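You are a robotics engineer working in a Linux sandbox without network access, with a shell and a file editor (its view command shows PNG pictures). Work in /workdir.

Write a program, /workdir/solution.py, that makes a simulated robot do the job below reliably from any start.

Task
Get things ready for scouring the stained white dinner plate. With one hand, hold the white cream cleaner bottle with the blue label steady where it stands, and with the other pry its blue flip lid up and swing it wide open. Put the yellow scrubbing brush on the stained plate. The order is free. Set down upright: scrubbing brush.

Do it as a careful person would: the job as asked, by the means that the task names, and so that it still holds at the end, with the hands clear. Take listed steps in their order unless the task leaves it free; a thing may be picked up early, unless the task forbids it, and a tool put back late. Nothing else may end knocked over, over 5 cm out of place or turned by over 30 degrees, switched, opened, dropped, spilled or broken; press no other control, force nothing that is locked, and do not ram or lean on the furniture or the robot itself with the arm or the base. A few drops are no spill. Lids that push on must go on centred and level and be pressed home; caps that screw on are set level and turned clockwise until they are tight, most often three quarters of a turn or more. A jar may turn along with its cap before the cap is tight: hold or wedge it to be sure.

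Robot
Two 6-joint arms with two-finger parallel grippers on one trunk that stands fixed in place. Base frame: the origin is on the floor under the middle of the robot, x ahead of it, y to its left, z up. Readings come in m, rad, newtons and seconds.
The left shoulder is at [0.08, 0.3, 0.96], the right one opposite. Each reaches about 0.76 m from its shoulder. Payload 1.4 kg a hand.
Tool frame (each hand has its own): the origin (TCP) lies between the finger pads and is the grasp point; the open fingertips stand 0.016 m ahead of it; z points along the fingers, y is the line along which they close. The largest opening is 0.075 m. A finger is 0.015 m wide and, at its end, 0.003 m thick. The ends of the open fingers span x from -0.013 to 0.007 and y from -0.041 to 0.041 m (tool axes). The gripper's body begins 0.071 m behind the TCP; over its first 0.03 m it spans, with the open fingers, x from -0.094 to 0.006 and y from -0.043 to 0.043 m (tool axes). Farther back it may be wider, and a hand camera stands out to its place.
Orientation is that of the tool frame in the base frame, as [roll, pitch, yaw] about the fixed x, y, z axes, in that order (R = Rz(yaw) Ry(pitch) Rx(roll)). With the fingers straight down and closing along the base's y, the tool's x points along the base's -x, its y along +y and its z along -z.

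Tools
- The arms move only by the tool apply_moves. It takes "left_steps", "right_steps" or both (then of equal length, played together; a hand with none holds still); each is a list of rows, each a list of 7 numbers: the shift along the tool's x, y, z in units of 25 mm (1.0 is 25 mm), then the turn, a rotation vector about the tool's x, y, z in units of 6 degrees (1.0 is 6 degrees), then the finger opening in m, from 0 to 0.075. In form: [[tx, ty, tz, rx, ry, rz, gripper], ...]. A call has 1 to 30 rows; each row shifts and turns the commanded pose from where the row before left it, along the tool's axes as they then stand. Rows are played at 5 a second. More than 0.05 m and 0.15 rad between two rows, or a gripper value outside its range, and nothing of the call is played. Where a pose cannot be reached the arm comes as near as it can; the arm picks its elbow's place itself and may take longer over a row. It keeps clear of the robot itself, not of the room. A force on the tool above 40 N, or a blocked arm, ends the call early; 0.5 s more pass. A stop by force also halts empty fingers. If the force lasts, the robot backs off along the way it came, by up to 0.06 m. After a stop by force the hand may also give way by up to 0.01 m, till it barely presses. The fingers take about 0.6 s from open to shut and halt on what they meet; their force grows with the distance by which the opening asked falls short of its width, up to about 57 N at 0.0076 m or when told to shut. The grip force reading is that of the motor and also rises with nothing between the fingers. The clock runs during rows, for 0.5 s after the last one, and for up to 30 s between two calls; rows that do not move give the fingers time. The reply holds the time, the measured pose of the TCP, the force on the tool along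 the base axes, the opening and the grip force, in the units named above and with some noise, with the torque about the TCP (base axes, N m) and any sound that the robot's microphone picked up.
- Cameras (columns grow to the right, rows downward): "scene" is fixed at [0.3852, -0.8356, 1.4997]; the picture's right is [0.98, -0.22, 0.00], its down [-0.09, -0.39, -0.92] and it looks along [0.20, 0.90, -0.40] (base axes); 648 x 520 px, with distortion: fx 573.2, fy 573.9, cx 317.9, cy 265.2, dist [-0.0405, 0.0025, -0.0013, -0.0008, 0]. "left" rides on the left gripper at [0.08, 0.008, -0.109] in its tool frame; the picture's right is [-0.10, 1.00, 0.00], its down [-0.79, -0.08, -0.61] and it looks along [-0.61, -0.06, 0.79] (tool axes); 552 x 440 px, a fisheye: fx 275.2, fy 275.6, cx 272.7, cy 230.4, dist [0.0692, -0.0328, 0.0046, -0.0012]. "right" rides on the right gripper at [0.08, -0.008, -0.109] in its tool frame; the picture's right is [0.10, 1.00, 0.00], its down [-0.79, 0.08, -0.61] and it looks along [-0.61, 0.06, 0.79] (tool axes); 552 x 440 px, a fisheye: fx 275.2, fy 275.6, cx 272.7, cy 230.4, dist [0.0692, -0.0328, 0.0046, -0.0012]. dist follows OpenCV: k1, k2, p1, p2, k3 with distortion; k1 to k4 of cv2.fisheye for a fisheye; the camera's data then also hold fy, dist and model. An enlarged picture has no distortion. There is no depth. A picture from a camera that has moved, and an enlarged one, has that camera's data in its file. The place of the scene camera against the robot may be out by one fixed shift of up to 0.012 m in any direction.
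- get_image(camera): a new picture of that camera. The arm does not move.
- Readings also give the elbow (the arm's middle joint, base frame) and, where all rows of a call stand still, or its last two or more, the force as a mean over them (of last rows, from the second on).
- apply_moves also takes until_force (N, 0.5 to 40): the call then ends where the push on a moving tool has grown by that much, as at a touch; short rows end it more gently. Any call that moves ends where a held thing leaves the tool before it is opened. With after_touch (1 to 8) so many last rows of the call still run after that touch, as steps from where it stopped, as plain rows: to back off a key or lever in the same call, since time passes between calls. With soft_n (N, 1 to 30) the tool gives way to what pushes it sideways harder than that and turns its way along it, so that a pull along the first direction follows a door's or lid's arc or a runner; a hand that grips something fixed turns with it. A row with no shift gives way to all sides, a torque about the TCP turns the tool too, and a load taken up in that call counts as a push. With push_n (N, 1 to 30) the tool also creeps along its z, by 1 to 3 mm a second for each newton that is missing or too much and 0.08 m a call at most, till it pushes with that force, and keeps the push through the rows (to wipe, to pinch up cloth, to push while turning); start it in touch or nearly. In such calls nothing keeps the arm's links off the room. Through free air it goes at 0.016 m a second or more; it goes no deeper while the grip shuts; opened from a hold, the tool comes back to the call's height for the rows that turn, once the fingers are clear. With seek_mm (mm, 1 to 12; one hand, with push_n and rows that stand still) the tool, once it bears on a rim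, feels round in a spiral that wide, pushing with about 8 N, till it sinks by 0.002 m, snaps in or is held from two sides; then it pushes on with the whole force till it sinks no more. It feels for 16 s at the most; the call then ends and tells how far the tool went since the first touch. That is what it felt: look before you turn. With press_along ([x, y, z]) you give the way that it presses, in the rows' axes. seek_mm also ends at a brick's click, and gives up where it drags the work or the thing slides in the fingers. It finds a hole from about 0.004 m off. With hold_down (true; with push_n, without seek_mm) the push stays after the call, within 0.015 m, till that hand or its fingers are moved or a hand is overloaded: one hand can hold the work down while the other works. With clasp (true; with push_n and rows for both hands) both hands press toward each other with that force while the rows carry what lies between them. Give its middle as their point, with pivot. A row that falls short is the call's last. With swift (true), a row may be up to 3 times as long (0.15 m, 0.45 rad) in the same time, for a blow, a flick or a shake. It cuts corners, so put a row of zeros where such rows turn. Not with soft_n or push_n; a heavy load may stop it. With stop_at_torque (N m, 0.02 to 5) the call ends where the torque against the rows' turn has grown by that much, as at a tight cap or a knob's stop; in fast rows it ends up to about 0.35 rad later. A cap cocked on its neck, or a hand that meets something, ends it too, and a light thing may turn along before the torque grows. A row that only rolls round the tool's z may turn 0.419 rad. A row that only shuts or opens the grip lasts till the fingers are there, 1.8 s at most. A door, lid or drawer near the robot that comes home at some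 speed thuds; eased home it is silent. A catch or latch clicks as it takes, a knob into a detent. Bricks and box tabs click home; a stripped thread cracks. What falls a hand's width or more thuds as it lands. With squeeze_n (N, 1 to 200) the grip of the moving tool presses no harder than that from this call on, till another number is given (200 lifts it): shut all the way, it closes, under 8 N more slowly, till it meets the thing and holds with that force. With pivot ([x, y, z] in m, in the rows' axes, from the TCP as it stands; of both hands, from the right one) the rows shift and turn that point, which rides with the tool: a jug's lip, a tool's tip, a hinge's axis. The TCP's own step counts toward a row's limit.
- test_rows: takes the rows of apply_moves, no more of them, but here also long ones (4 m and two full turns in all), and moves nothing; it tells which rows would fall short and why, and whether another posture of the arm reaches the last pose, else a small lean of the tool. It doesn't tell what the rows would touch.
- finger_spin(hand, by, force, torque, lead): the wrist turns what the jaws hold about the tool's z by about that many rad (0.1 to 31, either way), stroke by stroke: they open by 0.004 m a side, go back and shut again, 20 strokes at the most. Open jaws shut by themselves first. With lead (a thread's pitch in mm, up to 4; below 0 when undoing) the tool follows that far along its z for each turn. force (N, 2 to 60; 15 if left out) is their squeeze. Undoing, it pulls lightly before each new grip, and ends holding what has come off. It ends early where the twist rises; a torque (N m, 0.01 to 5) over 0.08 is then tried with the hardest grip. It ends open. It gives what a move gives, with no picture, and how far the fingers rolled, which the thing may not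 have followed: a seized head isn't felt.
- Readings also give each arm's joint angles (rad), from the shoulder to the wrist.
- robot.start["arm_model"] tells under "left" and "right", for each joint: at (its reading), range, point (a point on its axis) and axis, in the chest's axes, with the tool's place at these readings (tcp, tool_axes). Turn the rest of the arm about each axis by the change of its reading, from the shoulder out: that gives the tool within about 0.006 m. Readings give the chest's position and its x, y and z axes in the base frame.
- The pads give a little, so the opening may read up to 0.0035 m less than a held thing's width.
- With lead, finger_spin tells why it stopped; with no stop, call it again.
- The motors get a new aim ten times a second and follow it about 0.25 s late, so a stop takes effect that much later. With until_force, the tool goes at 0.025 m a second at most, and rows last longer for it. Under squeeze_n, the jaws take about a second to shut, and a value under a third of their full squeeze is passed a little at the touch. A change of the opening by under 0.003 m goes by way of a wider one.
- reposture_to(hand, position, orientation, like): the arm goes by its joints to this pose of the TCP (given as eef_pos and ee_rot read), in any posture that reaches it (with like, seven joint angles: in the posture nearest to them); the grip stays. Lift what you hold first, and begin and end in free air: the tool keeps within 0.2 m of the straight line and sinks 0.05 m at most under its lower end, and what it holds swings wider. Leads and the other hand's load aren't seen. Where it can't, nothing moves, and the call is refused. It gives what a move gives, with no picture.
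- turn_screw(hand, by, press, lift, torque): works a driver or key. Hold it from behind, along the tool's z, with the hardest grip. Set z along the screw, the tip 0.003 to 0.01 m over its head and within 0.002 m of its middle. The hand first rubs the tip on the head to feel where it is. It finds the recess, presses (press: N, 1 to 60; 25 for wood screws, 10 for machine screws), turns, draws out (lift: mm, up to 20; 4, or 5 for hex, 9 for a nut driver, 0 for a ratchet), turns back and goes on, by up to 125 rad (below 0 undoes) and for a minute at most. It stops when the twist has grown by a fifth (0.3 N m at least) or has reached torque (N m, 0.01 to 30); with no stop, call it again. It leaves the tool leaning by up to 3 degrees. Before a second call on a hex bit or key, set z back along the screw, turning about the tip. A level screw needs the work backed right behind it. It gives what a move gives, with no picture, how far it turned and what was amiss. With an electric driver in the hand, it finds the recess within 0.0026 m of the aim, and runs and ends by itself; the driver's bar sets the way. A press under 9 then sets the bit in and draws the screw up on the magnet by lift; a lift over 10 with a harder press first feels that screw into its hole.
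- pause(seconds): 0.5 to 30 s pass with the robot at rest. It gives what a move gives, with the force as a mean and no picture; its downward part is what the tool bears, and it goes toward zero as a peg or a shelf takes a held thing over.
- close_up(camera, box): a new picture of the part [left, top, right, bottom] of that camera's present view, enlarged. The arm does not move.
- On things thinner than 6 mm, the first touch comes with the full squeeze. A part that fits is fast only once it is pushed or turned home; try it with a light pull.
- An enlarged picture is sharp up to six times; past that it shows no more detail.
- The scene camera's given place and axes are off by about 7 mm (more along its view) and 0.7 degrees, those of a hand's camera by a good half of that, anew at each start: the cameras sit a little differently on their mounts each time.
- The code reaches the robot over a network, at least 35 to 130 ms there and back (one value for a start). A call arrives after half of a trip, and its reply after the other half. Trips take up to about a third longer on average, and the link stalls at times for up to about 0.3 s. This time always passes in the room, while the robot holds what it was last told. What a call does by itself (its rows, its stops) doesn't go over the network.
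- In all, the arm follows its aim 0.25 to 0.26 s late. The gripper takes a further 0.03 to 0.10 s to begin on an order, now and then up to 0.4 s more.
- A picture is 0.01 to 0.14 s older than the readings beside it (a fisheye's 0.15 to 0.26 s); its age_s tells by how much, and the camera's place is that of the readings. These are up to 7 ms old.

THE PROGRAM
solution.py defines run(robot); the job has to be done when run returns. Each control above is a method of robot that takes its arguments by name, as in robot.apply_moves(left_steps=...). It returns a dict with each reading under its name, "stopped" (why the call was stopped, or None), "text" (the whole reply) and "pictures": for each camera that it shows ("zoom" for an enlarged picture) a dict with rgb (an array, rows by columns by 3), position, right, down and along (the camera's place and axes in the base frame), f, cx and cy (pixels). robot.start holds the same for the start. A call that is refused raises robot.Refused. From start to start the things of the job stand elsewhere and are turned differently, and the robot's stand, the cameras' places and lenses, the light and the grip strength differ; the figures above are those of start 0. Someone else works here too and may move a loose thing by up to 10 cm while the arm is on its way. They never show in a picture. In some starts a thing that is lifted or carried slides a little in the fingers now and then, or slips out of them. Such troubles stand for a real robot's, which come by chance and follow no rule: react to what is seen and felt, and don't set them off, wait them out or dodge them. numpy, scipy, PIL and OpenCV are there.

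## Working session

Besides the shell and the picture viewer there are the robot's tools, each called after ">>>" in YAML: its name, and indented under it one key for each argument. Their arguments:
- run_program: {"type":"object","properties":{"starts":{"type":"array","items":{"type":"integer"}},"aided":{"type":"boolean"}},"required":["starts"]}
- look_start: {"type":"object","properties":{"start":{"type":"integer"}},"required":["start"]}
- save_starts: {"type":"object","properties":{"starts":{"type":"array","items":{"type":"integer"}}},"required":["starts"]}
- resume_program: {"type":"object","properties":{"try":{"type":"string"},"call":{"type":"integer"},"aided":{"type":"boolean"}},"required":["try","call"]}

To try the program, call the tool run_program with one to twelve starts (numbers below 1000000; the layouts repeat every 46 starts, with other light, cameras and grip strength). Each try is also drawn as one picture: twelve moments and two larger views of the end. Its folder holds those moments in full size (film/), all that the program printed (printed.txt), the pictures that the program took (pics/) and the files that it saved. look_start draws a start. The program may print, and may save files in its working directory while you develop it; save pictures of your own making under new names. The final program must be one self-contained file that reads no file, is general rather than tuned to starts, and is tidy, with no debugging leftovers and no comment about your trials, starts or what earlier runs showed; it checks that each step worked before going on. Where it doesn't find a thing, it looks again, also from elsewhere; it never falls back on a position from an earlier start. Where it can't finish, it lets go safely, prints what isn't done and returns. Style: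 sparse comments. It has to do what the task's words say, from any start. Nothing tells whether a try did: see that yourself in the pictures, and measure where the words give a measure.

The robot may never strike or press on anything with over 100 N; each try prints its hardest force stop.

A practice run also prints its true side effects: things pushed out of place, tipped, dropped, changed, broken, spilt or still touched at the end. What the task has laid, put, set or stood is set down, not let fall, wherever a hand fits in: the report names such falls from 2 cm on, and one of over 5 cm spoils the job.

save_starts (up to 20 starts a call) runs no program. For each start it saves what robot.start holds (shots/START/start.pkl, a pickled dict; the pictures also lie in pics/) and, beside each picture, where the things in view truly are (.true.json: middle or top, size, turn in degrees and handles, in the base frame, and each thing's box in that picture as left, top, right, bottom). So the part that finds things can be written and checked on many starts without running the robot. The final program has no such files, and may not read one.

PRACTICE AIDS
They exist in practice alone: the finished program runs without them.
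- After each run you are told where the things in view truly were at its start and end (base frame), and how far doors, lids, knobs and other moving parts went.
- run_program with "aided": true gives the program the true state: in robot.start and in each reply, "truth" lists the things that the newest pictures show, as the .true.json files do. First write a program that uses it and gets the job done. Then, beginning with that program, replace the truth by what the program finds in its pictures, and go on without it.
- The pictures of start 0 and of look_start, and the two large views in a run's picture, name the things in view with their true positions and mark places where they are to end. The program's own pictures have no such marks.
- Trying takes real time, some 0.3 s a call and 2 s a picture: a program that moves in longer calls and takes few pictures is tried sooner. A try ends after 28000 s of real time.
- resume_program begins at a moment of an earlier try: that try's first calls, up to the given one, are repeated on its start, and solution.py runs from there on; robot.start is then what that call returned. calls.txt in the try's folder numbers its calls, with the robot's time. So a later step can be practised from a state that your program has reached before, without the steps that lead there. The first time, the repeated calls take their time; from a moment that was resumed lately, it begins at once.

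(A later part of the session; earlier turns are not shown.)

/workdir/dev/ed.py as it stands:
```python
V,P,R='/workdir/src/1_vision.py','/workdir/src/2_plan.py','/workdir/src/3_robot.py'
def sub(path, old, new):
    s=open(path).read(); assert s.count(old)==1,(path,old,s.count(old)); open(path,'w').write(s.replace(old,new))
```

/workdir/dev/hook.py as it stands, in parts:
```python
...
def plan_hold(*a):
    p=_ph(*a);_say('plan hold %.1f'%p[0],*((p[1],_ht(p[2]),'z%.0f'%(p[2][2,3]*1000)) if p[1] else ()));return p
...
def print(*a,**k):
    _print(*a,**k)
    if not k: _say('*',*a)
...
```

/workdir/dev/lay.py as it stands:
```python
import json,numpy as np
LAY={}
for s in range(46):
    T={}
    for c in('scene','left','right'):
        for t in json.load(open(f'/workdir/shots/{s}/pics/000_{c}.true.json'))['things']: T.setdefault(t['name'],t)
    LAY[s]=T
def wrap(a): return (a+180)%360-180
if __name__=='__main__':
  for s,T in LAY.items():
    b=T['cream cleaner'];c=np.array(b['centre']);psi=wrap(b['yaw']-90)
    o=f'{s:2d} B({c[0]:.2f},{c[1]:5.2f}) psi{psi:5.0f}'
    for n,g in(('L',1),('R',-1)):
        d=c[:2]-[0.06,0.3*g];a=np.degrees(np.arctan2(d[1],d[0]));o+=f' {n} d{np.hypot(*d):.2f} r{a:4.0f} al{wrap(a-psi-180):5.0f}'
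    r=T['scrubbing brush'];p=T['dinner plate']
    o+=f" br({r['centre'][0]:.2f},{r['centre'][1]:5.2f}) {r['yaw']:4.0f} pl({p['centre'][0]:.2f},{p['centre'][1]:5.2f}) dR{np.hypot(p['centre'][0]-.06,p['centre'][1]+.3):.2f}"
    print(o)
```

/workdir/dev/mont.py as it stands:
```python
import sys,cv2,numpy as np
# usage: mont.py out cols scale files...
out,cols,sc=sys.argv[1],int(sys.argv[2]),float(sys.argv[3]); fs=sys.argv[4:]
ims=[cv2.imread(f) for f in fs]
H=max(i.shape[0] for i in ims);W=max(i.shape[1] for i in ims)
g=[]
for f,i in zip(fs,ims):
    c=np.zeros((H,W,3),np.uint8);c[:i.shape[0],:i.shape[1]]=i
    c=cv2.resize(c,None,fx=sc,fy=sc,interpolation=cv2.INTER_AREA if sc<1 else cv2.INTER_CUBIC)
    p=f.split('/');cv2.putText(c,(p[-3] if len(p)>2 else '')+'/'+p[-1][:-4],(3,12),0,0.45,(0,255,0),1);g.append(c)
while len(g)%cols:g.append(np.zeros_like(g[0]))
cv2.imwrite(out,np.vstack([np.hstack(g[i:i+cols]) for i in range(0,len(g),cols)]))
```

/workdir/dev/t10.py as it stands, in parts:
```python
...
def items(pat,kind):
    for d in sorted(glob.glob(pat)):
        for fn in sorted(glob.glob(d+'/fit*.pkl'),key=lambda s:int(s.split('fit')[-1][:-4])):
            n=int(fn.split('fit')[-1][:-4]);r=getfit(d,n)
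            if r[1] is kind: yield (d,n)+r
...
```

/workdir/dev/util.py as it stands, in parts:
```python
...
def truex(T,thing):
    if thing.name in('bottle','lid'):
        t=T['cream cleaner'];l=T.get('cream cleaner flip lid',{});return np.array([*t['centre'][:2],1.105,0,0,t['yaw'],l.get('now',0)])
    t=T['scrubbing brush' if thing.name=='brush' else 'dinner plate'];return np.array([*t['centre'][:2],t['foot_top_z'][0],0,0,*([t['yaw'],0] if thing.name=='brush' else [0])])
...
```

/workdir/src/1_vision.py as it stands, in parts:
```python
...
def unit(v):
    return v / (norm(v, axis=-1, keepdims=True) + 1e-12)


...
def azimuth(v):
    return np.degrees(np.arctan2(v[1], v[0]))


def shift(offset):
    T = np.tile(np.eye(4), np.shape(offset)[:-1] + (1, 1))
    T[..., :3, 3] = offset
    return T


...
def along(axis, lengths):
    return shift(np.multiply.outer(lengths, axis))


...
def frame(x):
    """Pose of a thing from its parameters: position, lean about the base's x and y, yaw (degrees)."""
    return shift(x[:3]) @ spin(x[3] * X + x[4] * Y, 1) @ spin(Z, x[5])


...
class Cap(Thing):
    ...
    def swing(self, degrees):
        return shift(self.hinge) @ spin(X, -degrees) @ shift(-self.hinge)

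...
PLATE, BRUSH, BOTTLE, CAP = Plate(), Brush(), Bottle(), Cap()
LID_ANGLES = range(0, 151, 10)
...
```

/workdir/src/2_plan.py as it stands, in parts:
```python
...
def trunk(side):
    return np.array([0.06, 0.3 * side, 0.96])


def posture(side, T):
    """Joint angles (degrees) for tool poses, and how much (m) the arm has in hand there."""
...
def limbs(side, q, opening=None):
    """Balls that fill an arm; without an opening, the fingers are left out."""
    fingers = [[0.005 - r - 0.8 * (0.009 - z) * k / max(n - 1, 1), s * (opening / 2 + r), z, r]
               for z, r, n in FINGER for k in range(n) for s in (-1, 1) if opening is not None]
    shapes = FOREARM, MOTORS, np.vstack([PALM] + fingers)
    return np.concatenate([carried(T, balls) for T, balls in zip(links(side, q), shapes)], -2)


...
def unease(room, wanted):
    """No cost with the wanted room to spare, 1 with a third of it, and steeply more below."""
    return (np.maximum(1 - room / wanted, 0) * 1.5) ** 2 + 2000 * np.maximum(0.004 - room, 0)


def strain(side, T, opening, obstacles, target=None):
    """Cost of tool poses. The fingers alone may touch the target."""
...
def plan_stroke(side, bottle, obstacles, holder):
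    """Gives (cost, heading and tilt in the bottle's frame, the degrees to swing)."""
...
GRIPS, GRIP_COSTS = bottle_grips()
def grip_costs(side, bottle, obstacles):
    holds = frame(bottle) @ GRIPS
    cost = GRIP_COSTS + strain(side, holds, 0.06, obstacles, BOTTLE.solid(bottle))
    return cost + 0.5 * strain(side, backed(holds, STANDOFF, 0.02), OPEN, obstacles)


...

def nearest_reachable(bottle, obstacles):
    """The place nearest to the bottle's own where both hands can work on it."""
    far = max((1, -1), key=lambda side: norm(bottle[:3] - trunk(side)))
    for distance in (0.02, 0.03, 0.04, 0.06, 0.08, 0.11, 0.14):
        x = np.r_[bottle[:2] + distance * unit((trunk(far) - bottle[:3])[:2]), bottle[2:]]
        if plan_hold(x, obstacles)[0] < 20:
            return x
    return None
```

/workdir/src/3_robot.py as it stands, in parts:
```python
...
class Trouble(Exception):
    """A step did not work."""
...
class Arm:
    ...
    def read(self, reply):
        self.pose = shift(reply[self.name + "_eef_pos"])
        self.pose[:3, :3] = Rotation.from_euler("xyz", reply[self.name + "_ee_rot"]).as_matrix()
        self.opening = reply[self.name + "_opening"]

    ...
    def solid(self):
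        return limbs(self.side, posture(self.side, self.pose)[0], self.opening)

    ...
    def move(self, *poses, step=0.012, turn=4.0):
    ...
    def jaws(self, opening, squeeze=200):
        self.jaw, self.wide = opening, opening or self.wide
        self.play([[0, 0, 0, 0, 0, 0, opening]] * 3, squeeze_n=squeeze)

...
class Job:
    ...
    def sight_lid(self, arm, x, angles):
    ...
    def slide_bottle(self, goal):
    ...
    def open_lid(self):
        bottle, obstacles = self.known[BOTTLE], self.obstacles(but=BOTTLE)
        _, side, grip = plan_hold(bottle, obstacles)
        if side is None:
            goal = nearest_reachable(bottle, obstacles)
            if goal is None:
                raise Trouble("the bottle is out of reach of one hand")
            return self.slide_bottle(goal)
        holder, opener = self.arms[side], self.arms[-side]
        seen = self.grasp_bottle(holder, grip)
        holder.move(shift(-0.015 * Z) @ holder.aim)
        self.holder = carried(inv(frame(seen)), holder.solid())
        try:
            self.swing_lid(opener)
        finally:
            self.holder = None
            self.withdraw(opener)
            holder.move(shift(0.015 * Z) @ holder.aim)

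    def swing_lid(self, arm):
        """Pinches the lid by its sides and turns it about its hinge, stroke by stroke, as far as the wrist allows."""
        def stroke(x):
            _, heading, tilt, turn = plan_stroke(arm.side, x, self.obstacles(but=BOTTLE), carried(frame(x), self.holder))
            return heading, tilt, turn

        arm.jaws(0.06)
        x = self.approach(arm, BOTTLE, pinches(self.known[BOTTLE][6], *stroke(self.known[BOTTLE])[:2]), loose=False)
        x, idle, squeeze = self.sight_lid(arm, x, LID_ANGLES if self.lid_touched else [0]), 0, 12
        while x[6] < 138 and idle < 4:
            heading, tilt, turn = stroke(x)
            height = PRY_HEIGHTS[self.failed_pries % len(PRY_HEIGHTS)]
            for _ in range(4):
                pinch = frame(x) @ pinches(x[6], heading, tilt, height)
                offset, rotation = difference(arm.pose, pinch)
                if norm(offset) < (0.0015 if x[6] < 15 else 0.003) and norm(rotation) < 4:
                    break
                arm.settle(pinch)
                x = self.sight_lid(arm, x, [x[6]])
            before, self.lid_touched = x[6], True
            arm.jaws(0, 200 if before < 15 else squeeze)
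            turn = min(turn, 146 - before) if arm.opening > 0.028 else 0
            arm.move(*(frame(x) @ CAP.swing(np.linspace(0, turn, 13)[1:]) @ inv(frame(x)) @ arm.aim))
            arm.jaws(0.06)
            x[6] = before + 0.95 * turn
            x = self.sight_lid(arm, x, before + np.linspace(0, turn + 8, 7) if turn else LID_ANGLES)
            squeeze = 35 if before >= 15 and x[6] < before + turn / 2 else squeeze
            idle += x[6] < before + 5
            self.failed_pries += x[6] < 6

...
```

>>> run_program:
  starts: [99,117,119,125,130,132,127,137]
  aided: true

```text
start 99: the program ran to its end; ended at 871 s after 585 calls; force stops 0; side effects: none; picture: runs/040_start99/film.png
truly, at the start (base frame, m): cream cleaner middle [0.62, 0.137, 1.003], turned -43.0 degrees; cream cleaner flip lid middle [0.62, 0.137, 1.11], turned to -0.0 degrees (shut 0.0, open 150.0); scrubbing brush middle [0.565, -0.057, 0.942], turned -62.0 degrees; dinner plate middle [0.805, -0.113, 0.912], turned -2.0 degrees; dishwasher power button middle [0.445, 0.23, 0.771], slid to -0.0 (shut 0.0, open 0.002); dishwasher program dial middle [0.436, 0.17, 0.777], turned to 0.0 degrees (shut 0.0, open 240.0); dishwasher start button middle [0.445, -0.11, 0.771], slid to -0.0 (shut 0.0, open 0.002); middle cupboard drawer middle [0.656, -0.436, 0.771], slid to 0.0 (shut 0.0, open 0.473)
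truly, at the end (base frame, m): cream cleaner middle [0.628, 0.134, 1.003], turned -31.0 degrees; cream cleaner flip lid middle [0.648, 0.167, 1.115], turned to 146.4 degrees (shut 0.0, open 150.0); scrubbing brush middle [0.787, -0.119, 0.955], turned 12.0 degrees; dinner plate middle [0.805, -0.113, 0.912], turned -2.0 degrees; dishwasher program dial middle [0.436, 0.17, 0.777], turned to 0.0 degrees (shut 0.0, open 240.0)
truly, parts that move: cream cleaner flip lid turns from 0 (shut) to 150 (open) degrees: -0 at the start, -0 to 146.4 on the way, 146.4 at the end; dishwasher power button slides from 0 (shut) to 2 (open) mm: -0 at the start, -0 to -0 on the way, -0 at the end; dishwasher program dial turns from 0 (shut) to 240 (open) degrees: 0 at the start, 0 to 0 on the way, 0 at the end; dishwasher start button slides from 0 (shut) to 2 (open) mm: -0 at the start, -0 to -0 on the way, -0 at the end; middle cupboard drawer slides from 0 (shut) to 473 (open) mm: 0 at the start, 0 to 0 on the way, 0 at the end
the left hand does not see the lid
the left hand was stopped: stopped in row 11 (left hand): the held thing left the tool; the commanded pose is now the measured one

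start 117: the program ran to its end; ended at 434 s after 294 calls; force stops 0; side effects: none; picture: runs/040_start117/film.png
truly, at the start (base frame, m): cream cleaner middle [0.621, 0.212, 1.003], turned 84.0 degrees; cream cleaner flip lid middle [0.621, 0.212, 1.11], turned to -0.0 degrees (shut 0.0, open 150.0); scrubbing brush middle [0.623, -0.103, 0.942], turned 89.0 degrees; dinner plate middle [0.82, -0.159, 0.912], turned -90.0 degrees; dishwasher start button middle [0.445, -0.26, 0.771], slid to -0.0 (shut 0.0, open 0.002); dishwasher power button middle [0.445, 0.08, 0.771], slid to -0.0 (shut 0.0, open 0.002); dishwasher program dial middle [0.436, 0.02, 0.777], turned to 0.0 degrees (shut 0.0, open 240.0)
truly, at the end (base frame, m): cream cleaner middle [0.612, 0.194, 1.003], turned 83.0 degrees; cream cleaner flip lid middle [0.573, 0.199, 1.115], turned to 145.6 degrees (shut 0.0, open 150.0); scrubbing brush middle [0.817, -0.159, 0.948], turned 33.0 degrees; dinner plate middle [0.82, -0.159, 0.912], turned -90.0 degrees; dishwasher start button middle [0.445, -0.26, 0.771], slid to -0.0 (shut 0.0, open 0.002)
truly, parts that move: cream cleaner flip lid turns from 0 (shut) to 150 (open) degrees: -0 at the start, -0 to 145.6 on the way, 145.6 at the end; dishwasher start button slides from 0 (shut) to 2 (open) mm: -0 at the start, -0 to -0 on the way, -0 at the end; dishwasher power button slides from 0 (shut) to 2 (open) mm: -0 at the start, -0 to -0 on the way, -0 at the end; dishwasher program dial turns from 0 (shut) to 240 (open) degrees: 0 at the start, 0 to 0 on the way, 0 at the end; middle cupboard drawer slides from 0 (shut) to 473 (open) mm: 0 at the start, 0 to 0 on the way, 0 at the end; pull nozzle slides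 from 0 (shut) to 4 (open) mm: -0 at the start, -0 to -0 on the way, -0 at the end; plug ring turns from 0 (shut) to 100 (open) degrees: -0 at the start, -0 to -0 on the way, -0 at the end
the brush has been moved

start 119: the program ran to its end; ended at 402 s after 300 calls; force stops 0; side effects: cream cleaner tipped; cream cleaner was pushed out of place; picture: runs/040_start119/film.png
truly, at the start (base frame, m): cream cleaner middle [0.632, 0.268, 1.003], turned -62.0 degrees; cream cleaner flip lid middle [0.632, 0.268, 1.11], turned to -0.0 degrees (shut 0.0, open 150.0); scrubbing brush middle [0.573, -0.041, 0.942], turned -93.0 degrees; dinner plate middle [0.803, -0.082, 0.912], turned 86.0 degrees; dishwasher power button middle [0.445, 0.23, 0.771], slid to -0.0 (shut 0.0, open 0.002); dishwasher program dial middle [0.436, 0.17, 0.777], turned to 0.0 degrees (shut 0.0, open 240.0); dishwasher start button middle [0.445, -0.11, 0.771], slid to -0.0 (shut 0.0, open 0.002); middle cupboard drawer middle [0.656, -0.436, 0.771], slid to 0.0 (shut 0.0, open 0.473)
truly, at the end (base frame, m): cream cleaner middle [0.628, 0.349, 0.926], turned -8.0 degrees; cream cleaner flip lid middle [0.645, 0.473, 0.906], turned to 87.1 degrees (shut 0.0, open 150.0); scrubbing brush middle [0.771, -0.088, 0.956], turned -151.0 degrees; dinner plate middle [0.803, -0.082, 0.912], turned 86.0 degrees; dishwasher power button middle [0.445, 0.23, 0.771], slid to -0.0 (shut 0.0, open 0.002); dishwasher program dial middle [0.436, 0.17, 0.777], turned to 0.0 degrees (shut 0.0, open 240.0)
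truly, parts that move: cream cleaner flip lid turns from 0 (shut) to 150 (open) degrees: -0 at the start, -0 to 118.1 on the way, 87.1 at the end; dishwasher power button slides from 0 (shut) to 2 (open) mm: -0 at the start, -0 to -0 on the way, -0 at the end; dishwasher program dial turns from 0 (shut) to 240 (open) degrees: 0 at the start, 0 to 0 on the way, 0 at the end; dishwasher start button slides from 0 (shut) to 2 (open) mm: -0 at the start, -0 to -0 on the way, -0 at the end; middle cupboard drawer slides from 0 (shut) to 473 (open) mm: 0 at the start, 0 to 0 on the way, 0 at the end; pull nozzle slides from 0 (shut) to 4 (open) mm: -0 at the start, -0 to -0 on the way, -0 at the end
the left hand was stopped: stopped in row 8 (right hand): the held thing left the tool; the commanded pose is now the measured one
the bottle is out of reach
the bottle is out of reach
Not done: the bottle is not back in its place.

start 125: the program ran to its end; ended at 303 s after 196 calls; force stops 0; side effects: none; picture: runs/040_start125/film.png
truly, at the start (base frame, m): cream cleaner middle [0.526, 0.284, 1.003], turned -25.0 degrees; cream cleaner flip lid middle [0.526, 0.284, 1.11], turned to -0.0 degrees (shut 0.0, open 150.0); scrubbing brush middle [0.506, -0.146, 0.942], turned 130.0 degrees; dinner plate middle [0.752, -0.087, 0.912], turned 87.0 degrees; dishwasher power button middle [0.395, 0.28, 0.771], slid to -0.0 (shut 0.0, open 0.002); dishwasher program dial middle [0.386, 0.22, 0.777], turned to 0.0 degrees (shut 0.0, open 240.0); dishwasher start button middle [0.395, -0.06, 0.771], slid to -0.0 (shut 0.0, open 0.002); middle cupboard drawer middle [0.606, -0.386, 0.771], slid to 0.0 (shut 0.0, open 0.473); teaspoon middle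 [0.65, -0.55, 0.907], turned -90.0 degrees
truly, at the end (base frame, m): cream cleaner middle [0.525, 0.285, 1.003], turned -25.0 degrees; cream cleaner flip lid middle [0.541, 0.318, 1.119], turned to 131.7 degrees (shut 0.0, open 150.0); scrubbing brush middle [0.746, -0.089, 0.948], turned -173.0 degrees; dinner plate middle [0.752, -0.087, 0.912], turned 87.0 degrees; dishwasher program dial middle [0.386, 0.22, 0.777], turned to 0.0 degrees (shut 0.0, open 240.0)
truly, parts that move: cream cleaner flip lid turns from 0 (shut) to 150 (open) degrees: -0 at the start, -0 to 131.7 on the way, 131.7 at the end; dishwasher power button slides from 0 (shut) to 2 (open) mm: -0 at the start, -0 to -0 on the way, -0 at the end; dishwasher program dial turns from 0 (shut) to 240 (open) degrees: 0 at the start, 0 to 0 on the way, 0 at the end; dishwasher start button slides from 0 (shut) to 2 (open) mm: -0 at the start, -0 to -0 on the way, -0 at the end; middle cupboard drawer slides from 0 (shut) to 473 (open) mm: 0 at the start, 0 to 0 on the way, 0 at the end; pull nozzle slides from 0 (shut) to 4 (open) mm: -0 at the start, -0 to -0 on the way, -0 at the end

start 130: the program ran to its end; ended at 422 s after 285 calls; force stops 0; side effects: none; picture: runs/040_start130/film.png
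truly, at the start (base frame, m): cream cleaner middle [0.627, 0.216, 1.003], turned 0.0 degrees; cream cleaner flip lid middle [0.627, 0.216, 1.11], turned to -0.0 degrees (shut 0.0, open 150.0); scrubbing brush middle [0.476, 0.078, 0.942], turned -124.0 degrees; dinner plate middle [0.752, 0.024, 0.912], turned 169.0 degrees; dishwasher power button middle [0.445, 0.28, 0.771], slid to -0.0 (shut 0.0, open 0.002); dishwasher program dial middle [0.436, 0.22, 0.777], turned to 0.0 degrees (shut 0.0, open 240.0); dishwasher start button middle [0.445, -0.06, 0.771], slid to -0.0 (shut 0.0, open 0.002); middle cupboard drawer middle [0.656, -0.386, 0.771], slid to 0.0 (shut 0.0, open 0.473)
truly, at the end (base frame, m): cream cleaner middle [0.626, 0.217, 1.003], turned 5.0 degrees; cream cleaner flip lid middle [0.623, 0.256, 1.116], turned to 143.9 degrees (shut 0.0, open 150.0); scrubbing brush middle [0.748, 0.024, 0.948], turned -19.0 degrees; dinner plate middle [0.752, 0.024, 0.912], turned 169.0 degrees; dishwasher program dial middle [0.436, 0.22, 0.777], turned to 0.0 degrees (shut 0.0, open 240.0)
truly, parts that move: cream cleaner flip lid turns from 0 (shut) to 150 (open) degrees: -0 at the start, -0 to 143.9 on the way, 143.9 at the end; dishwasher power button slides from 0 (shut) to 2 (open) mm: -0 at the start, -0 to -0 on the way, -0 at the end; dishwasher program dial turns from 0 (shut) to 240 (open) degrees: 0 at the start, 0 to 0 on the way, 0 at the end; dishwasher start button slides from 0 (shut) to 2 (open) mm: -0 at the start, -0 to -0 on the way, -0 at the end; middle cupboard drawer slides from 0 (shut) to 473 (open) mm: 0 at the start, 0 to 0 on the way, 0 at the end; pull nozzle slides from 0 (shut) to 4 (open) mm: -0 at the start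, -0 to -0 on the way, -0 at the end

start 132: the program ran to its end; ended at 277 s after 183 calls; force stops 0; side effects: none; picture: runs/040_start132/film.png
truly, at the start (base frame, m): cream cleaner middle [0.533, 0.294, 1.003], turned -53.0 degrees; cream cleaner flip lid middle [0.533, 0.294, 1.11], turned to -0.0 degrees (shut 0.0, open 150.0); scrubbing brush middle [0.532, 0.098, 0.942], turned -137.0 degrees; dinner plate middle [0.718, -0.17, 0.912], turned -179.0 degrees; dishwasher power button middle [0.395, 0.18, 0.771], slid to -0.0 (shut 0.0, open 0.002); dishwasher start button middle [0.395, -0.16, 0.771], slid to -0.0 (shut 0.0, open 0.002); dishwasher program dial middle [0.386, 0.12, 0.777], turned to 0.0 degrees (shut 0.0, open 240.0); middle cupboard drawer middle [0.606, -0.486, 0.771], slid to 0.0 (shut 0.0, open 0.473)
truly, at the end (base frame, m): cream cleaner middle [0.533, 0.294, 1.003], turned -54.0 degrees; cream cleaner flip lid middle [0.563, 0.316, 1.118], turned to 136.1 degrees (shut 0.0, open 150.0); scrubbing brush middle [0.723, -0.17, 0.948], turned -171.0 degrees; dinner plate middle [0.72, -0.17, 0.912], turned -179.0 degrees; dishwasher start button middle [0.395, -0.16, 0.771], slid to -0.0 (shut 0.0, open 0.002); dishwasher program dial middle [0.386, 0.12, 0.777], turned to 0.0 degrees (shut 0.0, open 240.0)
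truly, parts that move: cream cleaner flip lid turns from 0 (shut) to 150 (open) degrees: -0 at the start, -0 to 136.1 on the way, 136.1 at the end; dishwasher power button slides from 0 (shut) to 2 (open) mm: -0 at the start, -0 to -0 on the way, -0 at the end; dishwasher start button slides from 0 (shut) to 2 (open) mm: -0 at the start, -0 to -0 on the way, -0 at the end; dishwasher program dial turns from 0 (shut) to 240 (open) degrees: 0 at the start, 0 to 0 on the way, 0 at the end; middle cupboard drawer slides from 0 (shut) to 473 (open) mm: 0 at the start, 0 to 0 on the way, 0 at the end; pull nozzle slides from 0 (shut) to 4 (open) mm: -0 at the start, -0 to -0 on the way, -0 at the end

start 127: the program ran to its end; ended at 397 s after 281 calls; force stops 0; side effects: none; picture: runs/040_start127/film.png
truly, at the start (base frame, m): cream cleaner middle [0.616, -0.005, 1.003], turned -10.0 degrees; cream cleaner flip lid middle [0.616, -0.005, 1.11], turned to -0.0 degrees (shut 0.0, open 150.0); scrubbing brush middle [0.49, -0.231, 0.942], turned -72.0 degrees; dinner plate middle [0.77, -0.293, 0.912], turned -90.0 degrees; dishwasher power button middle [0.395, 0.18, 0.771], slid to -0.0 (shut 0.0, open 0.002); dishwasher start button middle [0.395, -0.16, 0.771], slid to -0.0 (shut 0.0, open 0.002); dishwasher program dial middle [0.386, 0.12, 0.777], turned to 0.0 degrees (shut 0.0, open 240.0); middle cupboard drawer middle [0.606, -0.486, 0.771], slid to 0.0 (shut 0.0, open 0.473)
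truly, at the end (base frame, m): cream cleaner middle [0.615, -0.005, 1.003], turned -5.0 degrees; cream cleaner flip lid middle [0.618, 0.033, 1.115], turned to 145.2 degrees (shut 0.0, open 150.0); scrubbing brush middle [0.772, -0.295, 0.948], turned 3.0 degrees; dinner plate middle [0.77, -0.293, 0.912], turned -90.0 degrees; dishwasher start button middle [0.395, -0.16, 0.771], slid to -0.0 (shut 0.0, open 0.002); dishwasher program dial middle [0.386, 0.12, 0.777], turned to 0.0 degrees (shut 0.0, open 240.0)
truly, parts that move: cream cleaner flip lid turns from 0 (shut) to 150 (open) degrees: -0 at the start, -0 to 145.2 on the way, 145.2 at the end; dishwasher power button slides from 0 (shut) to 2 (open) mm: -0 at the start, -0 to -0 on the way, -0 at the end; dishwasher start button slides from 0 (shut) to 2 (open) mm: -0 at the start, -0 to -0 on the way, -0 at the end; dishwasher program dial turns from 0 (shut) to 240 (open) degrees: 0 at the start, 0 to 0 on the way, 0 at the end; middle cupboard drawer slides from 0 (shut) to 473 (open) mm: 0 at the start, 0 to 0 on the way, 0 at the end

start 137: the program ran to its end; ended at 475 s after 334 calls; force stops 0; side effects: none; picture: runs/040_start137/film.png
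truly, at the start (base frame, m): cream cleaner middle [0.553, 0.063, 1.003], turned 147.0 degrees; cream cleaner flip lid middle [0.553, 0.063, 1.11], turned to -0.0 degrees (shut 0.0, open 150.0); scrubbing brush middle [0.563, -0.246, 0.942], turned 151.0 degrees; dinner plate middle [0.811, -0.17, 0.912], turned -90.0 degrees; dishwasher power button middle [0.495, 0.23, 0.771], slid to -0.0 (shut 0.0, open 0.002); dishwasher program dial middle [0.486, 0.17, 0.777], turned to 0.0 degrees (shut 0.0, open 240.0); dishwasher start button middle [0.495, -0.11, 0.771], slid to -0.0 (shut 0.0, open 0.002); middle cupboard drawer middle [0.706, -0.436, 0.771], slid to 0.0 (shut 0.0, open 0.473)
truly, at the end (base frame, m): cream cleaner middle [0.563, 0.072, 1.003], turned 148.0 degrees; cream cleaner flip lid middle [0.542, 0.039, 1.115], turned to 146.7 degrees (shut 0.0, open 150.0); scrubbing brush middle [0.807, -0.171, 0.948], turned -154.0 degrees; dinner plate middle [0.811, -0.17, 0.912], turned -90.0 degrees
truly, parts that move: cream cleaner flip lid turns from 0 (shut) to 150 (open) degrees: -0 at the start, -0 to 146.7 on the way, 146.7 at the end; dishwasher power button slides from 0 (shut) to 2 (open) mm: -0 at the start, -0 to -0 on the way, -0 at the end; dishwasher program dial turns from 0 (shut) to 240 (open) degrees: 0 at the start, 0 to 0 on the way, 0 at the end; dishwasher start button slides from 0 (shut) to 2 (open) mm: -0 at the start, -0 to -0 on the way, -0 at the end; middle cupboard drawer slides from 0 (shut) to 473 (open) mm: 0 at the start, 0 to 0 on the way, 0 at the end
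the right hand was stopped: stopped in row 2 (right hand): the held thing left the tool; the commanded pose is now the measured one
```

```bash
cd /workdir; python dev/sum.py 040; cat runs/040*/dbg.txt | grep stretch | sed 's/.*stretch \[//; s/\]//' | python -c "
import sys,numpy as np
a=np.array([[float(v) for v in l.split()] for l in sys.stdin]);n=np.linalg.norm(a,axis=1);print(len(n),np.percentile(n,[25,50,75,90,95,99]).round(),(n>22).mean())"
```

```text
99(7) |brush 7.0 1 h0 t30 r0 J26 |brush 3.5 -1 h0 t20 r0 J26 |hold 15.8 -1 h108 t-26 r0 z-34 J43 0/0 J39 12/20 13/20 14/20 20/20 19/20 11/20 47Caq0.36 11/20 48Caq0.36 11/20 * the left hand does not see the lid S20/20 |hold 16.8 -1 h108 t-26 r0 z-34 J44 24/19 22/19 26/19 24/19 26/19 24/19 27/19 25/19 0/19 J18 0/24 0/23 21/23 19/23 31/23 28/23 80Caq0.36 28/23 81Caq0.43 27/23 J41 !c351   row 11 (left hand): SLIP;  [] S53/54 |hold 23.2 -1 h96 t-26 r0 z-34 J52 50/53 J38 64/68 65/68 J35 78/79 79/79 J36 91/89 93/89 96/89 J35 99/94 84/94 90/94 92/94 102/94 98/94 J34 107/97 104/97 J34 107/103 105/103 J35 110/111 111/111 105/111 109/111 111/111 J35 121/121 121/122 122/122 J35 132/133 J37 142/146 S148/146
117(25) |brush 6.7 -1 h-10 t13 r-36 * the brush has been moved |brush 6.8 -1 h-10 t13 r-36 J26 |hold 30.0 |hold 12.5 -1 h-36 t-26 r0 z-34 J50 |hold 13.3 -1 h-36 t-26 r0 z-34 32Boq0.43 J45 0/0 J39 0/0 J39 23/22 J39 31/40 38/40 40/40 J39 63/64 59/64 58/64 J39 82/88 83/88 J39 111/112 112/112 J40 136/133 135/134 J40 145/146 S145/146
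119(27) |brush 6.8 -1 h173 t15 r-24 J26 |hold 30.0 |hold 30.0 |hold 24.0 -1 h108 t-18 r0 z-32 |hold 15.3 -1 h108 t-26 r0 z-34 J45 |hold 19.5 -1 h108 t-26 r0 z-34 J38 0/0 J39 22/22 20/22 J40 41/44 41/43 J40 60/61 59/61 J39 78/80 79/80 J36 100/97 99/97 J35 121/114 120/114 119/114 J37 125/118 123/118 122/118 J37 !c251   row 8 (right hand): SLIP;  [] 58Boq0.16 60Boq0.2 61Boq0.26 62Caq0.0 122/87^88.0 * the bottle is out of reach 70Boq0.2 71Boq0.11 72Caq0.0 122/87^88.0 * the bottle is out of reach 80Boq0.2 81Boq0.3 82Caq0.0 122/87^88.0 * Not done: the bottle is not back in its place.
125(33) |brush 4.2 -1 h-169 t23 r24 J26 |hold 16.9 -1 h96 t-26 r0 z-34 J39 0/0 J38 24/24 25/24 24/24 J40 56/57 55/56 56/56 J37 92/91 93/91 92/91 91/91 J35 116/113 117/113 J36 142/132 S138/132
127(35) |brush 4.7 1 h0 t25 r0 J26 |brush 1.1 -1 h0 t25 r0 J26 |hold 11.0 -1 h7 t4 r0 z-89 J46 0/0 J39 32/32 33/32 J40 56/63 60/63 61/63 J40 92/93 91/93 J39 122/123 123/123 122/123 J40 148/145 S146/145
130(38) |brush 6.4 -1 h180 t37 r0 J25 |brush 2.7 1 h4 t20 r12 J26 |hold 12.6 -1 h48 t-26 r0 z-34 J54 0/0 J39 39/37 38/37 34/36 J40 58/62 60/62 J39 84/85 83/85 J38 106/106 105/106 J38 128/128 129/128 J39 136/133 135/133 J39 147/144 S145/144
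132(40) |brush 1.1 -1 h180 t25 r0 J25 |hold 14.0 -1 h108 t-26 r0 z-34 J53 0/0 J39 35/34 33/34 J40 66/68 67/68 J36 101/98 100/98 J35 132/125 129/125 J37 142/136 S143/136
137(45) |brush 6.1 -1 h-173 t15 r24 J26 !c41   row 2 (right hand): SLIP;  [] |brush 7.1 -1 h144 t-0 r-90 J17 |brush 6.1 -1 h173 t15 r-24 J26 |hold 2.0 1 h180 t12 r0 z-107 J45 0/0 J39 16/12 13/12 12/12 11/12 12/12 J39 52/49 50/49 48/49 J40 54/52 51/52 50/52 J40 90/89 89/89 88/89 J39 123/124 125/124 J39 148/147 S146/147
265 [ 2.  4.  7. 15. 21. 28.] 0.045283018867924525
```

View /workdir/runs/040_start119/film.png

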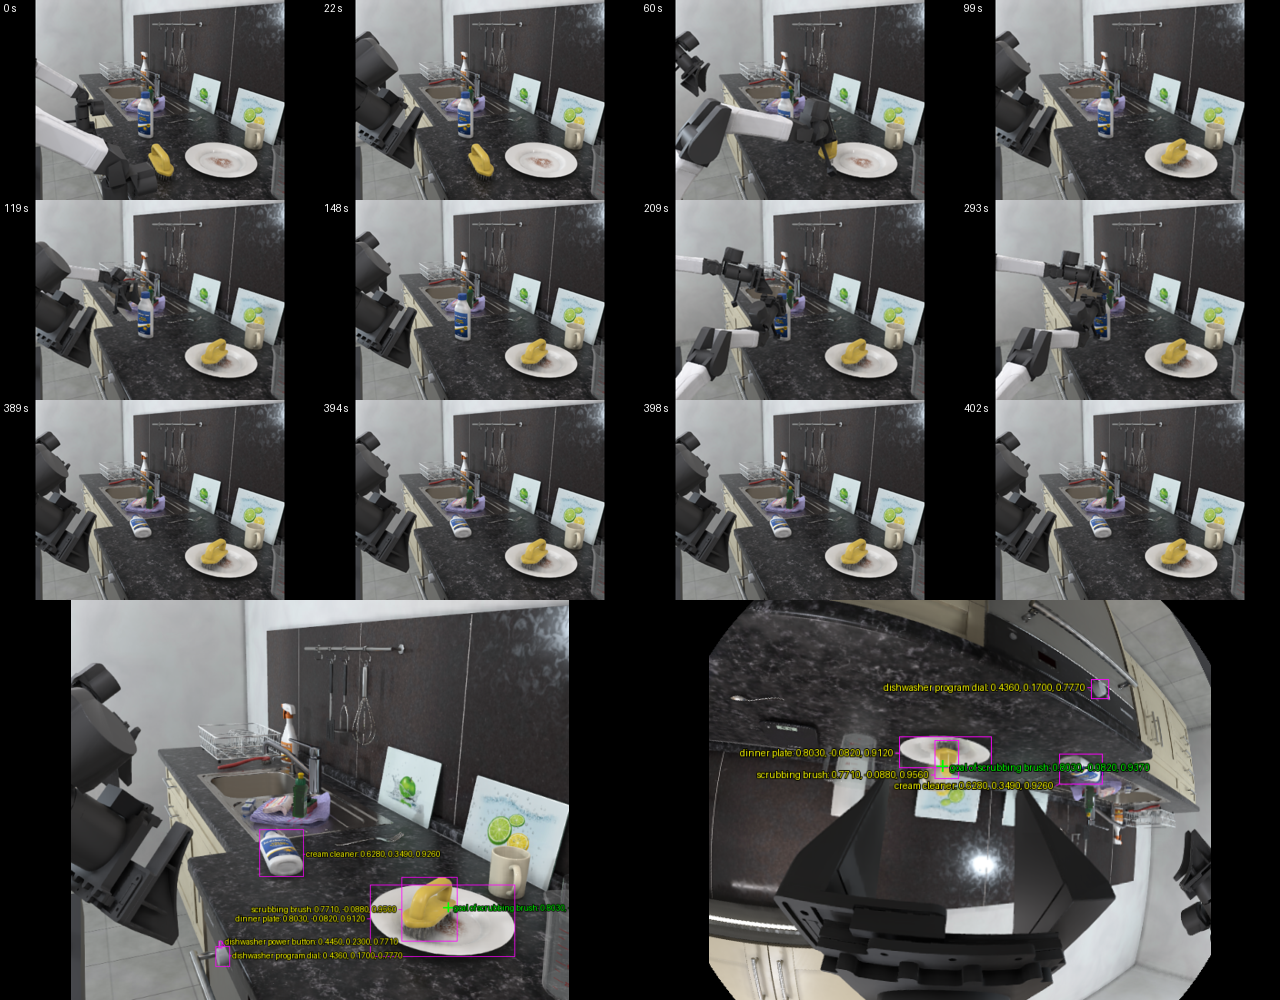

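```bash
cd /workdir; grep -v settle runs/040_start119/dbg.txt | sed -n '/hold 19.5/,/SLIP\|left the tool/p' | grep -v "c1[89]" | cut -c1-118 | awk 'NR<9||NR>20'; python dev/mont.py dev/m.png 5 0.55 runs/040_start119/fit{34,35,50,53,56}.jpg runs/040_start99/fit{41,42,44,47,48}.jpg
```

```text
plan hold 19.5 -1 h108 t-26 r0 z-34
fit23 c110 Bottle q0.62 [600 250 1105|0.6 0.4 300.7|0] true [609 246 1106|0.0 0.0 -60.0|-0] S 0.11
fit24 c112 Bottle q0.78 [602 252 1104|0.7 0.6 300.8|0] true [609 246 1106|0.0 0.0 -60.0|-0] S 0.11
fit25 c113 Bottle q0.80 [625 246 1099|-1.7 2.9 299.8|0] true [609 246 1106|0.0 0.0 -60.0|-0] H 0.05
fit26 c120 Bottle q0.81 [625 247 1101|-1.4 2.2 299.4|-0] true [609 246 1106|0.0 0.0 -60.0|-0] H 0.015
fit27 c125 Bottle q0.58 [625 247 1103|-1.2 2.2 299.5|-0] true [609 246 1106|0.0 0.0 -60.0|-0] H 0.015
fit28 c132 Bottle q0.46 [626 248 1105|-1.1 2.1 299.4|-0] true [609 246 1106|0.0 0.0 -60.0|-0] H 0.01
  c139 jaws right (0, 40) 0.0375 [-6.9  0.5  1.2] [-0.4 -0.9 -0.6]
fit45 c210 Cap q0.81 [605 244 1112|0.8 -0.7 299.7|79] true [607 246 1106|0.0 0.0 -60.0|80] H 
  c211 jaws left (0, 12) 0.0357 [ 0.   0.7 -0.1] [-0.1 -0.   0. ]
fit46 c214 Cap q0.85 [605 245 1110|0.6 -1.5 298.5|100] true [607 246 1106|0.0 0.0 -60.0|97] H 
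fit47 c221 Cap q0.80 [605 244 1111|2.3 -0.8 301.0|99] true [607 246 1106|0.0 0.0 -60.0|97] H 
  c222 jaws left (0, 12) 0.035 [ 1.5  0.7 -0.3] [-0.3  0.3 -0.1]
fit48 c225 Cap q0.80 [605 245 1110|2.5 -2.3 298.7|121] true [607 246 1106|0.0 0.0 -60.0|114] H 
fit49 c230 Cap q0.77 [600 245 1109|3.1 -1.9 298.8|120] true [607 246 1106|0.0 0.0 -60.0|114] H 
fit50 c237 Cap q0.78 [600 244 1109|3.2 -1.4 299.2|119] true [607 246 1106|0.0 0.0 -60.0|114] H 
  c238 jaws left (0, 12) 0.0368 [-1.1  1.5 -0.1] [-0.4 -0.2  0.1]
fit51 c241 Cap q0.79 [606 243 1110|2.8 -2.2 298.4|125] true [607 245 1106|1.0 0.0 -61.0|118] H 
fit52 c246 Cap q0.82 [602 245 1110|3.2 -1.8 298.8|123] true [607 246 1106|0.0 0.0 -61.0|118] H 
fit53 c249 Cap q0.83 [601 244 1110|3.4 -1.3 298.9|122] true [607 246 1106|0.0 0.0 -61.0|118] H 
  c250 jaws left (0, 35) 0.037 [-0.5  1.5 -0.3] [-0.3 -0.1  0. ]
c251 apply_moves stopped in row 8 (right hand): the held thing left the tool; the commanded pose is now the measured o
```

View /workdir/dev/m.png

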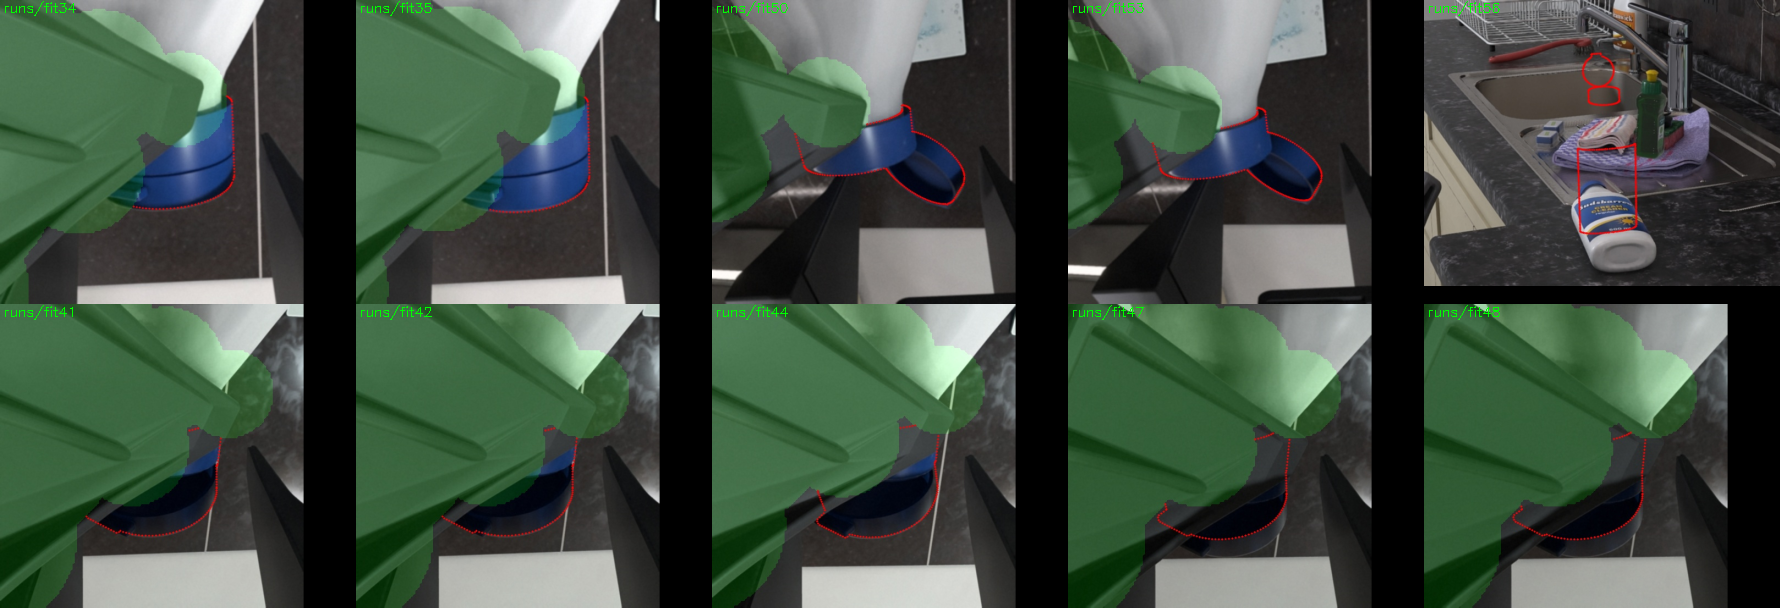

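```bash
cd /workdir/dev; cat > t27.py <<'E'
from util import *
from lay import LAY
import util
G0,C0=GRIPS.copy(),GRIP_COSTS.copy();body=G0[:,2,3]<-0.06
def ht(G): return round(azimuth(G[:3,2])),round(np.degrees(np.arcsin(-G[2,2])))
for s in map(int,sys.argv[1:]):
    T=LAY[s];b0,r,p=(truex(T,k) for k in(BOTTLE,BRUSH,PLATE));obs=np.vstack([PLATE.solid(p),BRUSH.solid(np.r_[p[:2],0.91,0,0,0,0])])
    print(s,'d %.3f'%norm((b0[:3]-trunk(-1))[:2]),'yaw',b0[5])
    for name,m in(('body',body),('neck',~body)):
        util.GRIPS,util.GRIP_COSTS=G0[m],C0[m]
        for d in(0,0.02,0.04):
            b=b0.copy();b[:2]+=d*unit((trunk(-1)-b[:3])[:2]);H=plan_hold(b,obs);o=f'   {name} {d} {H[0]:.1f}'
            if H[1]:
                side=H[1];h,t=ht(H[2]);o+=f' {"RL"[side>0]} h{h} t{t} |'
                hol=limbs(side,posture(side,frame(b)@H[2])[0],0.046)
                for a in(0,60,112):
                    b[6]=a;c,h,t,dd=plan_stroke(-side,b,obs,hol);o+=f' {c:.1f} {"BF"[int(h>0)]}{abs(h)-90:.0f} t{t:.0f} +{dd};'
                print(o)
E
python t27.py 7 25 27 33 38 40
```

```text
7 d 0.710 yaw -43.0
   body 0 24.0 L h-7 t12 | 3.2 F8 t-24 +24; 4.0 F0 t-18 +12; 30.8 F0 t-18 +12;
   body 0.02 8.5 L h-7 t12 | 2.5 F16 t-24 +24; 2.9 F0 t-12 +12; 5.3 F0 t-12 +12;
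   body 0.04 6.6 L h0 t12 | 2.6 F16 t-18 +24; 2.6 F0 t-18 +24; 4.0 F8 t-12 +12;
   neck 0 18.5 R h108 t-26 | 9.3 F-32 t18 +12; 4.5 F-40 t12 +24; 4.4 F-40 t6 +24;
   neck 0.02 16.4 R h120 t-26 | 7.9 F-40 t18 +24; 3.8 F-32 t6 +24; 3.7 F-32 t6 +24;
   neck 0.04 16.3 R h108 t-26 | 8.2 F-40 t18 +24; 4.1 F-40 t12 +24; 3.9 F-40 t12 +24;
25 d 0.760 yaw 84.0
   body 0 14.2 R h-21 t4 | 0.2 B8 t30 +36; 0.0 B0 t30 +36; 0.2 B0 t30 +36;
   body 0.02 6.6 R h-14 t4 | 1.0 B8 t30 +36; 0.5 B0 t30 +36; 0.9 B0 t30 +36;
   body 0.04 3.5 R h-7 t4 | 0.7 B8 t36 +36; 0.2 B0 t30 +36; 0.6 B0 t30 +36;
   neck 0 12.2 R h-24 t-26 | 3.8 B0 t30 +24; 1.7 B0 t30 +24; 2.6 B-8 t30 +24;
   neck 0.02 10.4 R h-24 t-26 | 3.4 B8 t36 +36; 1.7 B0 t30 +24; 2.6 B-8 t36 +24;
   neck 0.04 9.3 R h-12 t-26 | 2.5 B8 t36 +36; 1.1 B0 t36 +36; 2.3 B-8 t36 +36;
27 d 0.806 yaw -62.0
   neck 0.04 14.9 R h120 t-26 | 5.7 F-32 t18 +24; 2.7 F-32 t12 +24; 3.1 F-32 t12 +24;
33 d 0.747 yaw -25.0
   body 0.04 23.6 L h-7 t12 | 3.4 F8 t-24 +24; 4.0 F0 t-18 +12; 29.6 F0 t-18 +12;
   neck 0 16.4 R h96 t-26 | 6.5 F-40 t30 +36; 4.7 F-40 t30 +24; 4.5 F-40 t30 +24;
   neck 0.02 13.7 R h108 t-26 | 5.0 F-32 t18 +36; 3.3 F-32 t24 +36; 3.3 F-32 t24 +36;
   neck 0.04 13.0 R h108 t-26 | 5.0 F-32 t18 +36; 3.2 F-32 t24 +36; 3.3 F-32 t24 +36;
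38 d 0.767 yaw 0.0
   body 0.02 12.6 R h21 t4 | 3.1 B-32 t18 +36; 2.3 B-32 t12 +36; 2.3 B-32 t12 +24;
   body 0.04 10.0 R h14 t4 | 3.6 B-32 t18 +36; 2.1 B-32 t18 +36; 2.3 B-32 t12 +24;
   neck 0 11.7 R h48 t-26 | 3.6 B-32 t12 +36; 2.4 B-32 t12 +36; 2.7 B-32 t6 +24;
   neck 0.02 10.4 R h48 t-26 | 3.6 B-32 t18 +36; 2.2 B-32 t12 +36; 2.6 B-32 t6 +24;
   neck 0.04 9.9 R h60 t-26 | 3.2 B-32 t18 +36; 2.3 B-32 t12 +36; 2.5 B-32 t12 +24;
40 d 0.759 yaw -53.0
   body 0.04 21.5 L h-7 t12 | 2.8 F16 t-24 +24; 4.2 F16 t-18 +12; 29.2 F16 t-18 +12;
   neck 0 12.6 R h120 t-26 | 4.3 F-24 t18 +36; 2.3 F-32 t12 +36; 2.5 F-32 t12 +36;
   neck 0.02 11.1 R h132 t-26 | 3.7 F-24 t18 +36; 1.6 F-16 t12 +36; 1.8 F-24 t12 +36;
   neck 0.04 10.1 R h132 t-26 | 3.7 F-16 t18 +36; 1.6 F-16 t12 +36; 1.8 F-24 t12 +36;
```

```bash
cd /workdir; python - <<'E'
import sys;sys.path.insert(0,'dev')
from ed import *
sub(R,'''x, idle, squeeze = self.sight_lid(arm, x, LID_ANGLES if self.lid_touched else [0]), 0, 12''','''x, idle, lead = self.sight_lid(arm, x, LID_ANGLES if self.lid_touched else [0]), 0, 0.003''')
sub(R,'arm.jaws(0, 200 if before < 15 else squeeze)','arm.jaws(0, 200 if before < 15 else 10)')
sub(R,'''            arm.move(*(frame(x) @ CAP.swing(np.linspace(0, turn, 13)[1:]) @ inv(frame(x)) @ arm.aim))
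''','''            if turn:
                share = np.linspace(0, 1, 13)[1:]
                onward = (frame(x) @ CAP.swing(before + turn))[:3, 2]  # the lead takes up the arm's play
                arm.move(*(along(onward, lead * share) @ frame(x) @ CAP.swing(turn * share) @ inv(frame(x)) @ arm.aim))
''')
sub(R,'''            squeeze = 35 if before >= 15 and x[6] < before + turn / 2 else squeeze
''','''            lead = min(lead + 0.005 * (before >= 15 and x[6] < before + turn / 2), 0.013)
''')
sub(P,'''    cost = GRIP_COSTS + strain(side, holds, 0.06, obstacles, BOTTLE.solid(bottle))
''','''    cost = GRIP_COSTS + strain(side, holds, 0.06, obstacles, BOTTLE.solid(bottle))
    cost += 0.5 * unease(posture(side, holds @ shift(0.01 * Z))[1], 0.005) * (GRIPS[:, 2, 3] > -0.06)
''')
s=open(P).read();a=s.index('def nearest_reachable')
s=s[:a]+'''def nearest_reachable(bottle, obstacles, to_beat):
    """The place nearest to the bottle's own where both hands can work on it with ease, if it is worth the move."""
    far = max((1, -1), key=lambda side: norm(bottle[:3] - trunk(side)))
    best = to_beat, None
    for distance in (0.02, 0.035, 0.05, 0.07, 0.1, 0.14):
        x = np.r_[bottle[:2] + distance * unit((trunk(far) - bottle[:3])[:2]), bottle[2:]]
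        penalty = 3 + 150 * distance
        if penalty < best[0]:
            cost, side, _ = plan_hold(x, obstacles)
            best = (cost + penalty, x) if side and cost + penalty < best[0] else best
    return best[1]
'''
open(P,'w').write(s)
sub(R,'''        _, side, grip = plan_hold(bottle, obstacles)
        if side is None:
            goal = nearest_reachable(bottle, obstacles)
            if goal is None:
                raise Trouble("the bottle is out of reach of one hand")
            return self.slide_bottle(goal)
''','''        cost, side, grip = plan_hold(bottle, obstacles)
        if side is None or (cost > 12 and self.home is None):
            goal = nearest_reachable(bottle, obstacles, cost if side else np.inf)
            if goal is not None:
                return self.slide_bottle(goal)
        if side is None:
            raise Trouble("the bottle is out of reach of one hand")
''')
E
cd dev; cat > t28.py <<'E'
from util import *
from lay import LAY
import time
def ht(G): return round(azimuth(G[:3,2])),round(np.degrees(np.arcsin(-G[2,2]))),round(G[2,3]*1000)
for s,T in LAY.items():
    b,r,p=(truex(T,k) for k in(BOTTLE,BRUSH,PLATE));obs=np.vstack([PLATE.solid(p),BRUSH.solid(np.r_[p[:2],0.91,0,0,0,0])]);t0=time.time()
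    c,side,G=plan_hold(b,obs)
    if c>8:
        o=f'{s} {c:.1f} {side} {side and ht(G)}'
        if c>12:
            g=nearest_reachable(b,obs,c if side else np.inf)
            if g is not None: c,side,G=plan_hold(g,obs);o+=f' -> slide {norm(g[:2]-b[:2]):.3f} {c:.1f} {side} {ht(G)}'
        print(o,'%.1fs'%(time.time()-t0))
E
python t28.py
```

```text
7 15.9 -1 (120, -26, -34) -> slide 0.020 8.5 1 (-7, 12, -107) 5.6s
25 12.2 -1 (-36, -26, -34) -> slide 0.035 4.0 -1 (-7, 4, -89) 2.7s
27 30.0 None None -> slide 0.050 13.5 -1 (120, -26, -34) 4.1s
33 16.4 -1 (96, -26, -34) 4.2s
35 10.2 1 (-7, 12, -107) 0.8s
38 16.7 -1 (48, -18, -32) -> slide 0.020 10.4 -1 (48, -26, -34) 3.3s
40 13.5 -1 (108, -26, -34) 4.9s
```

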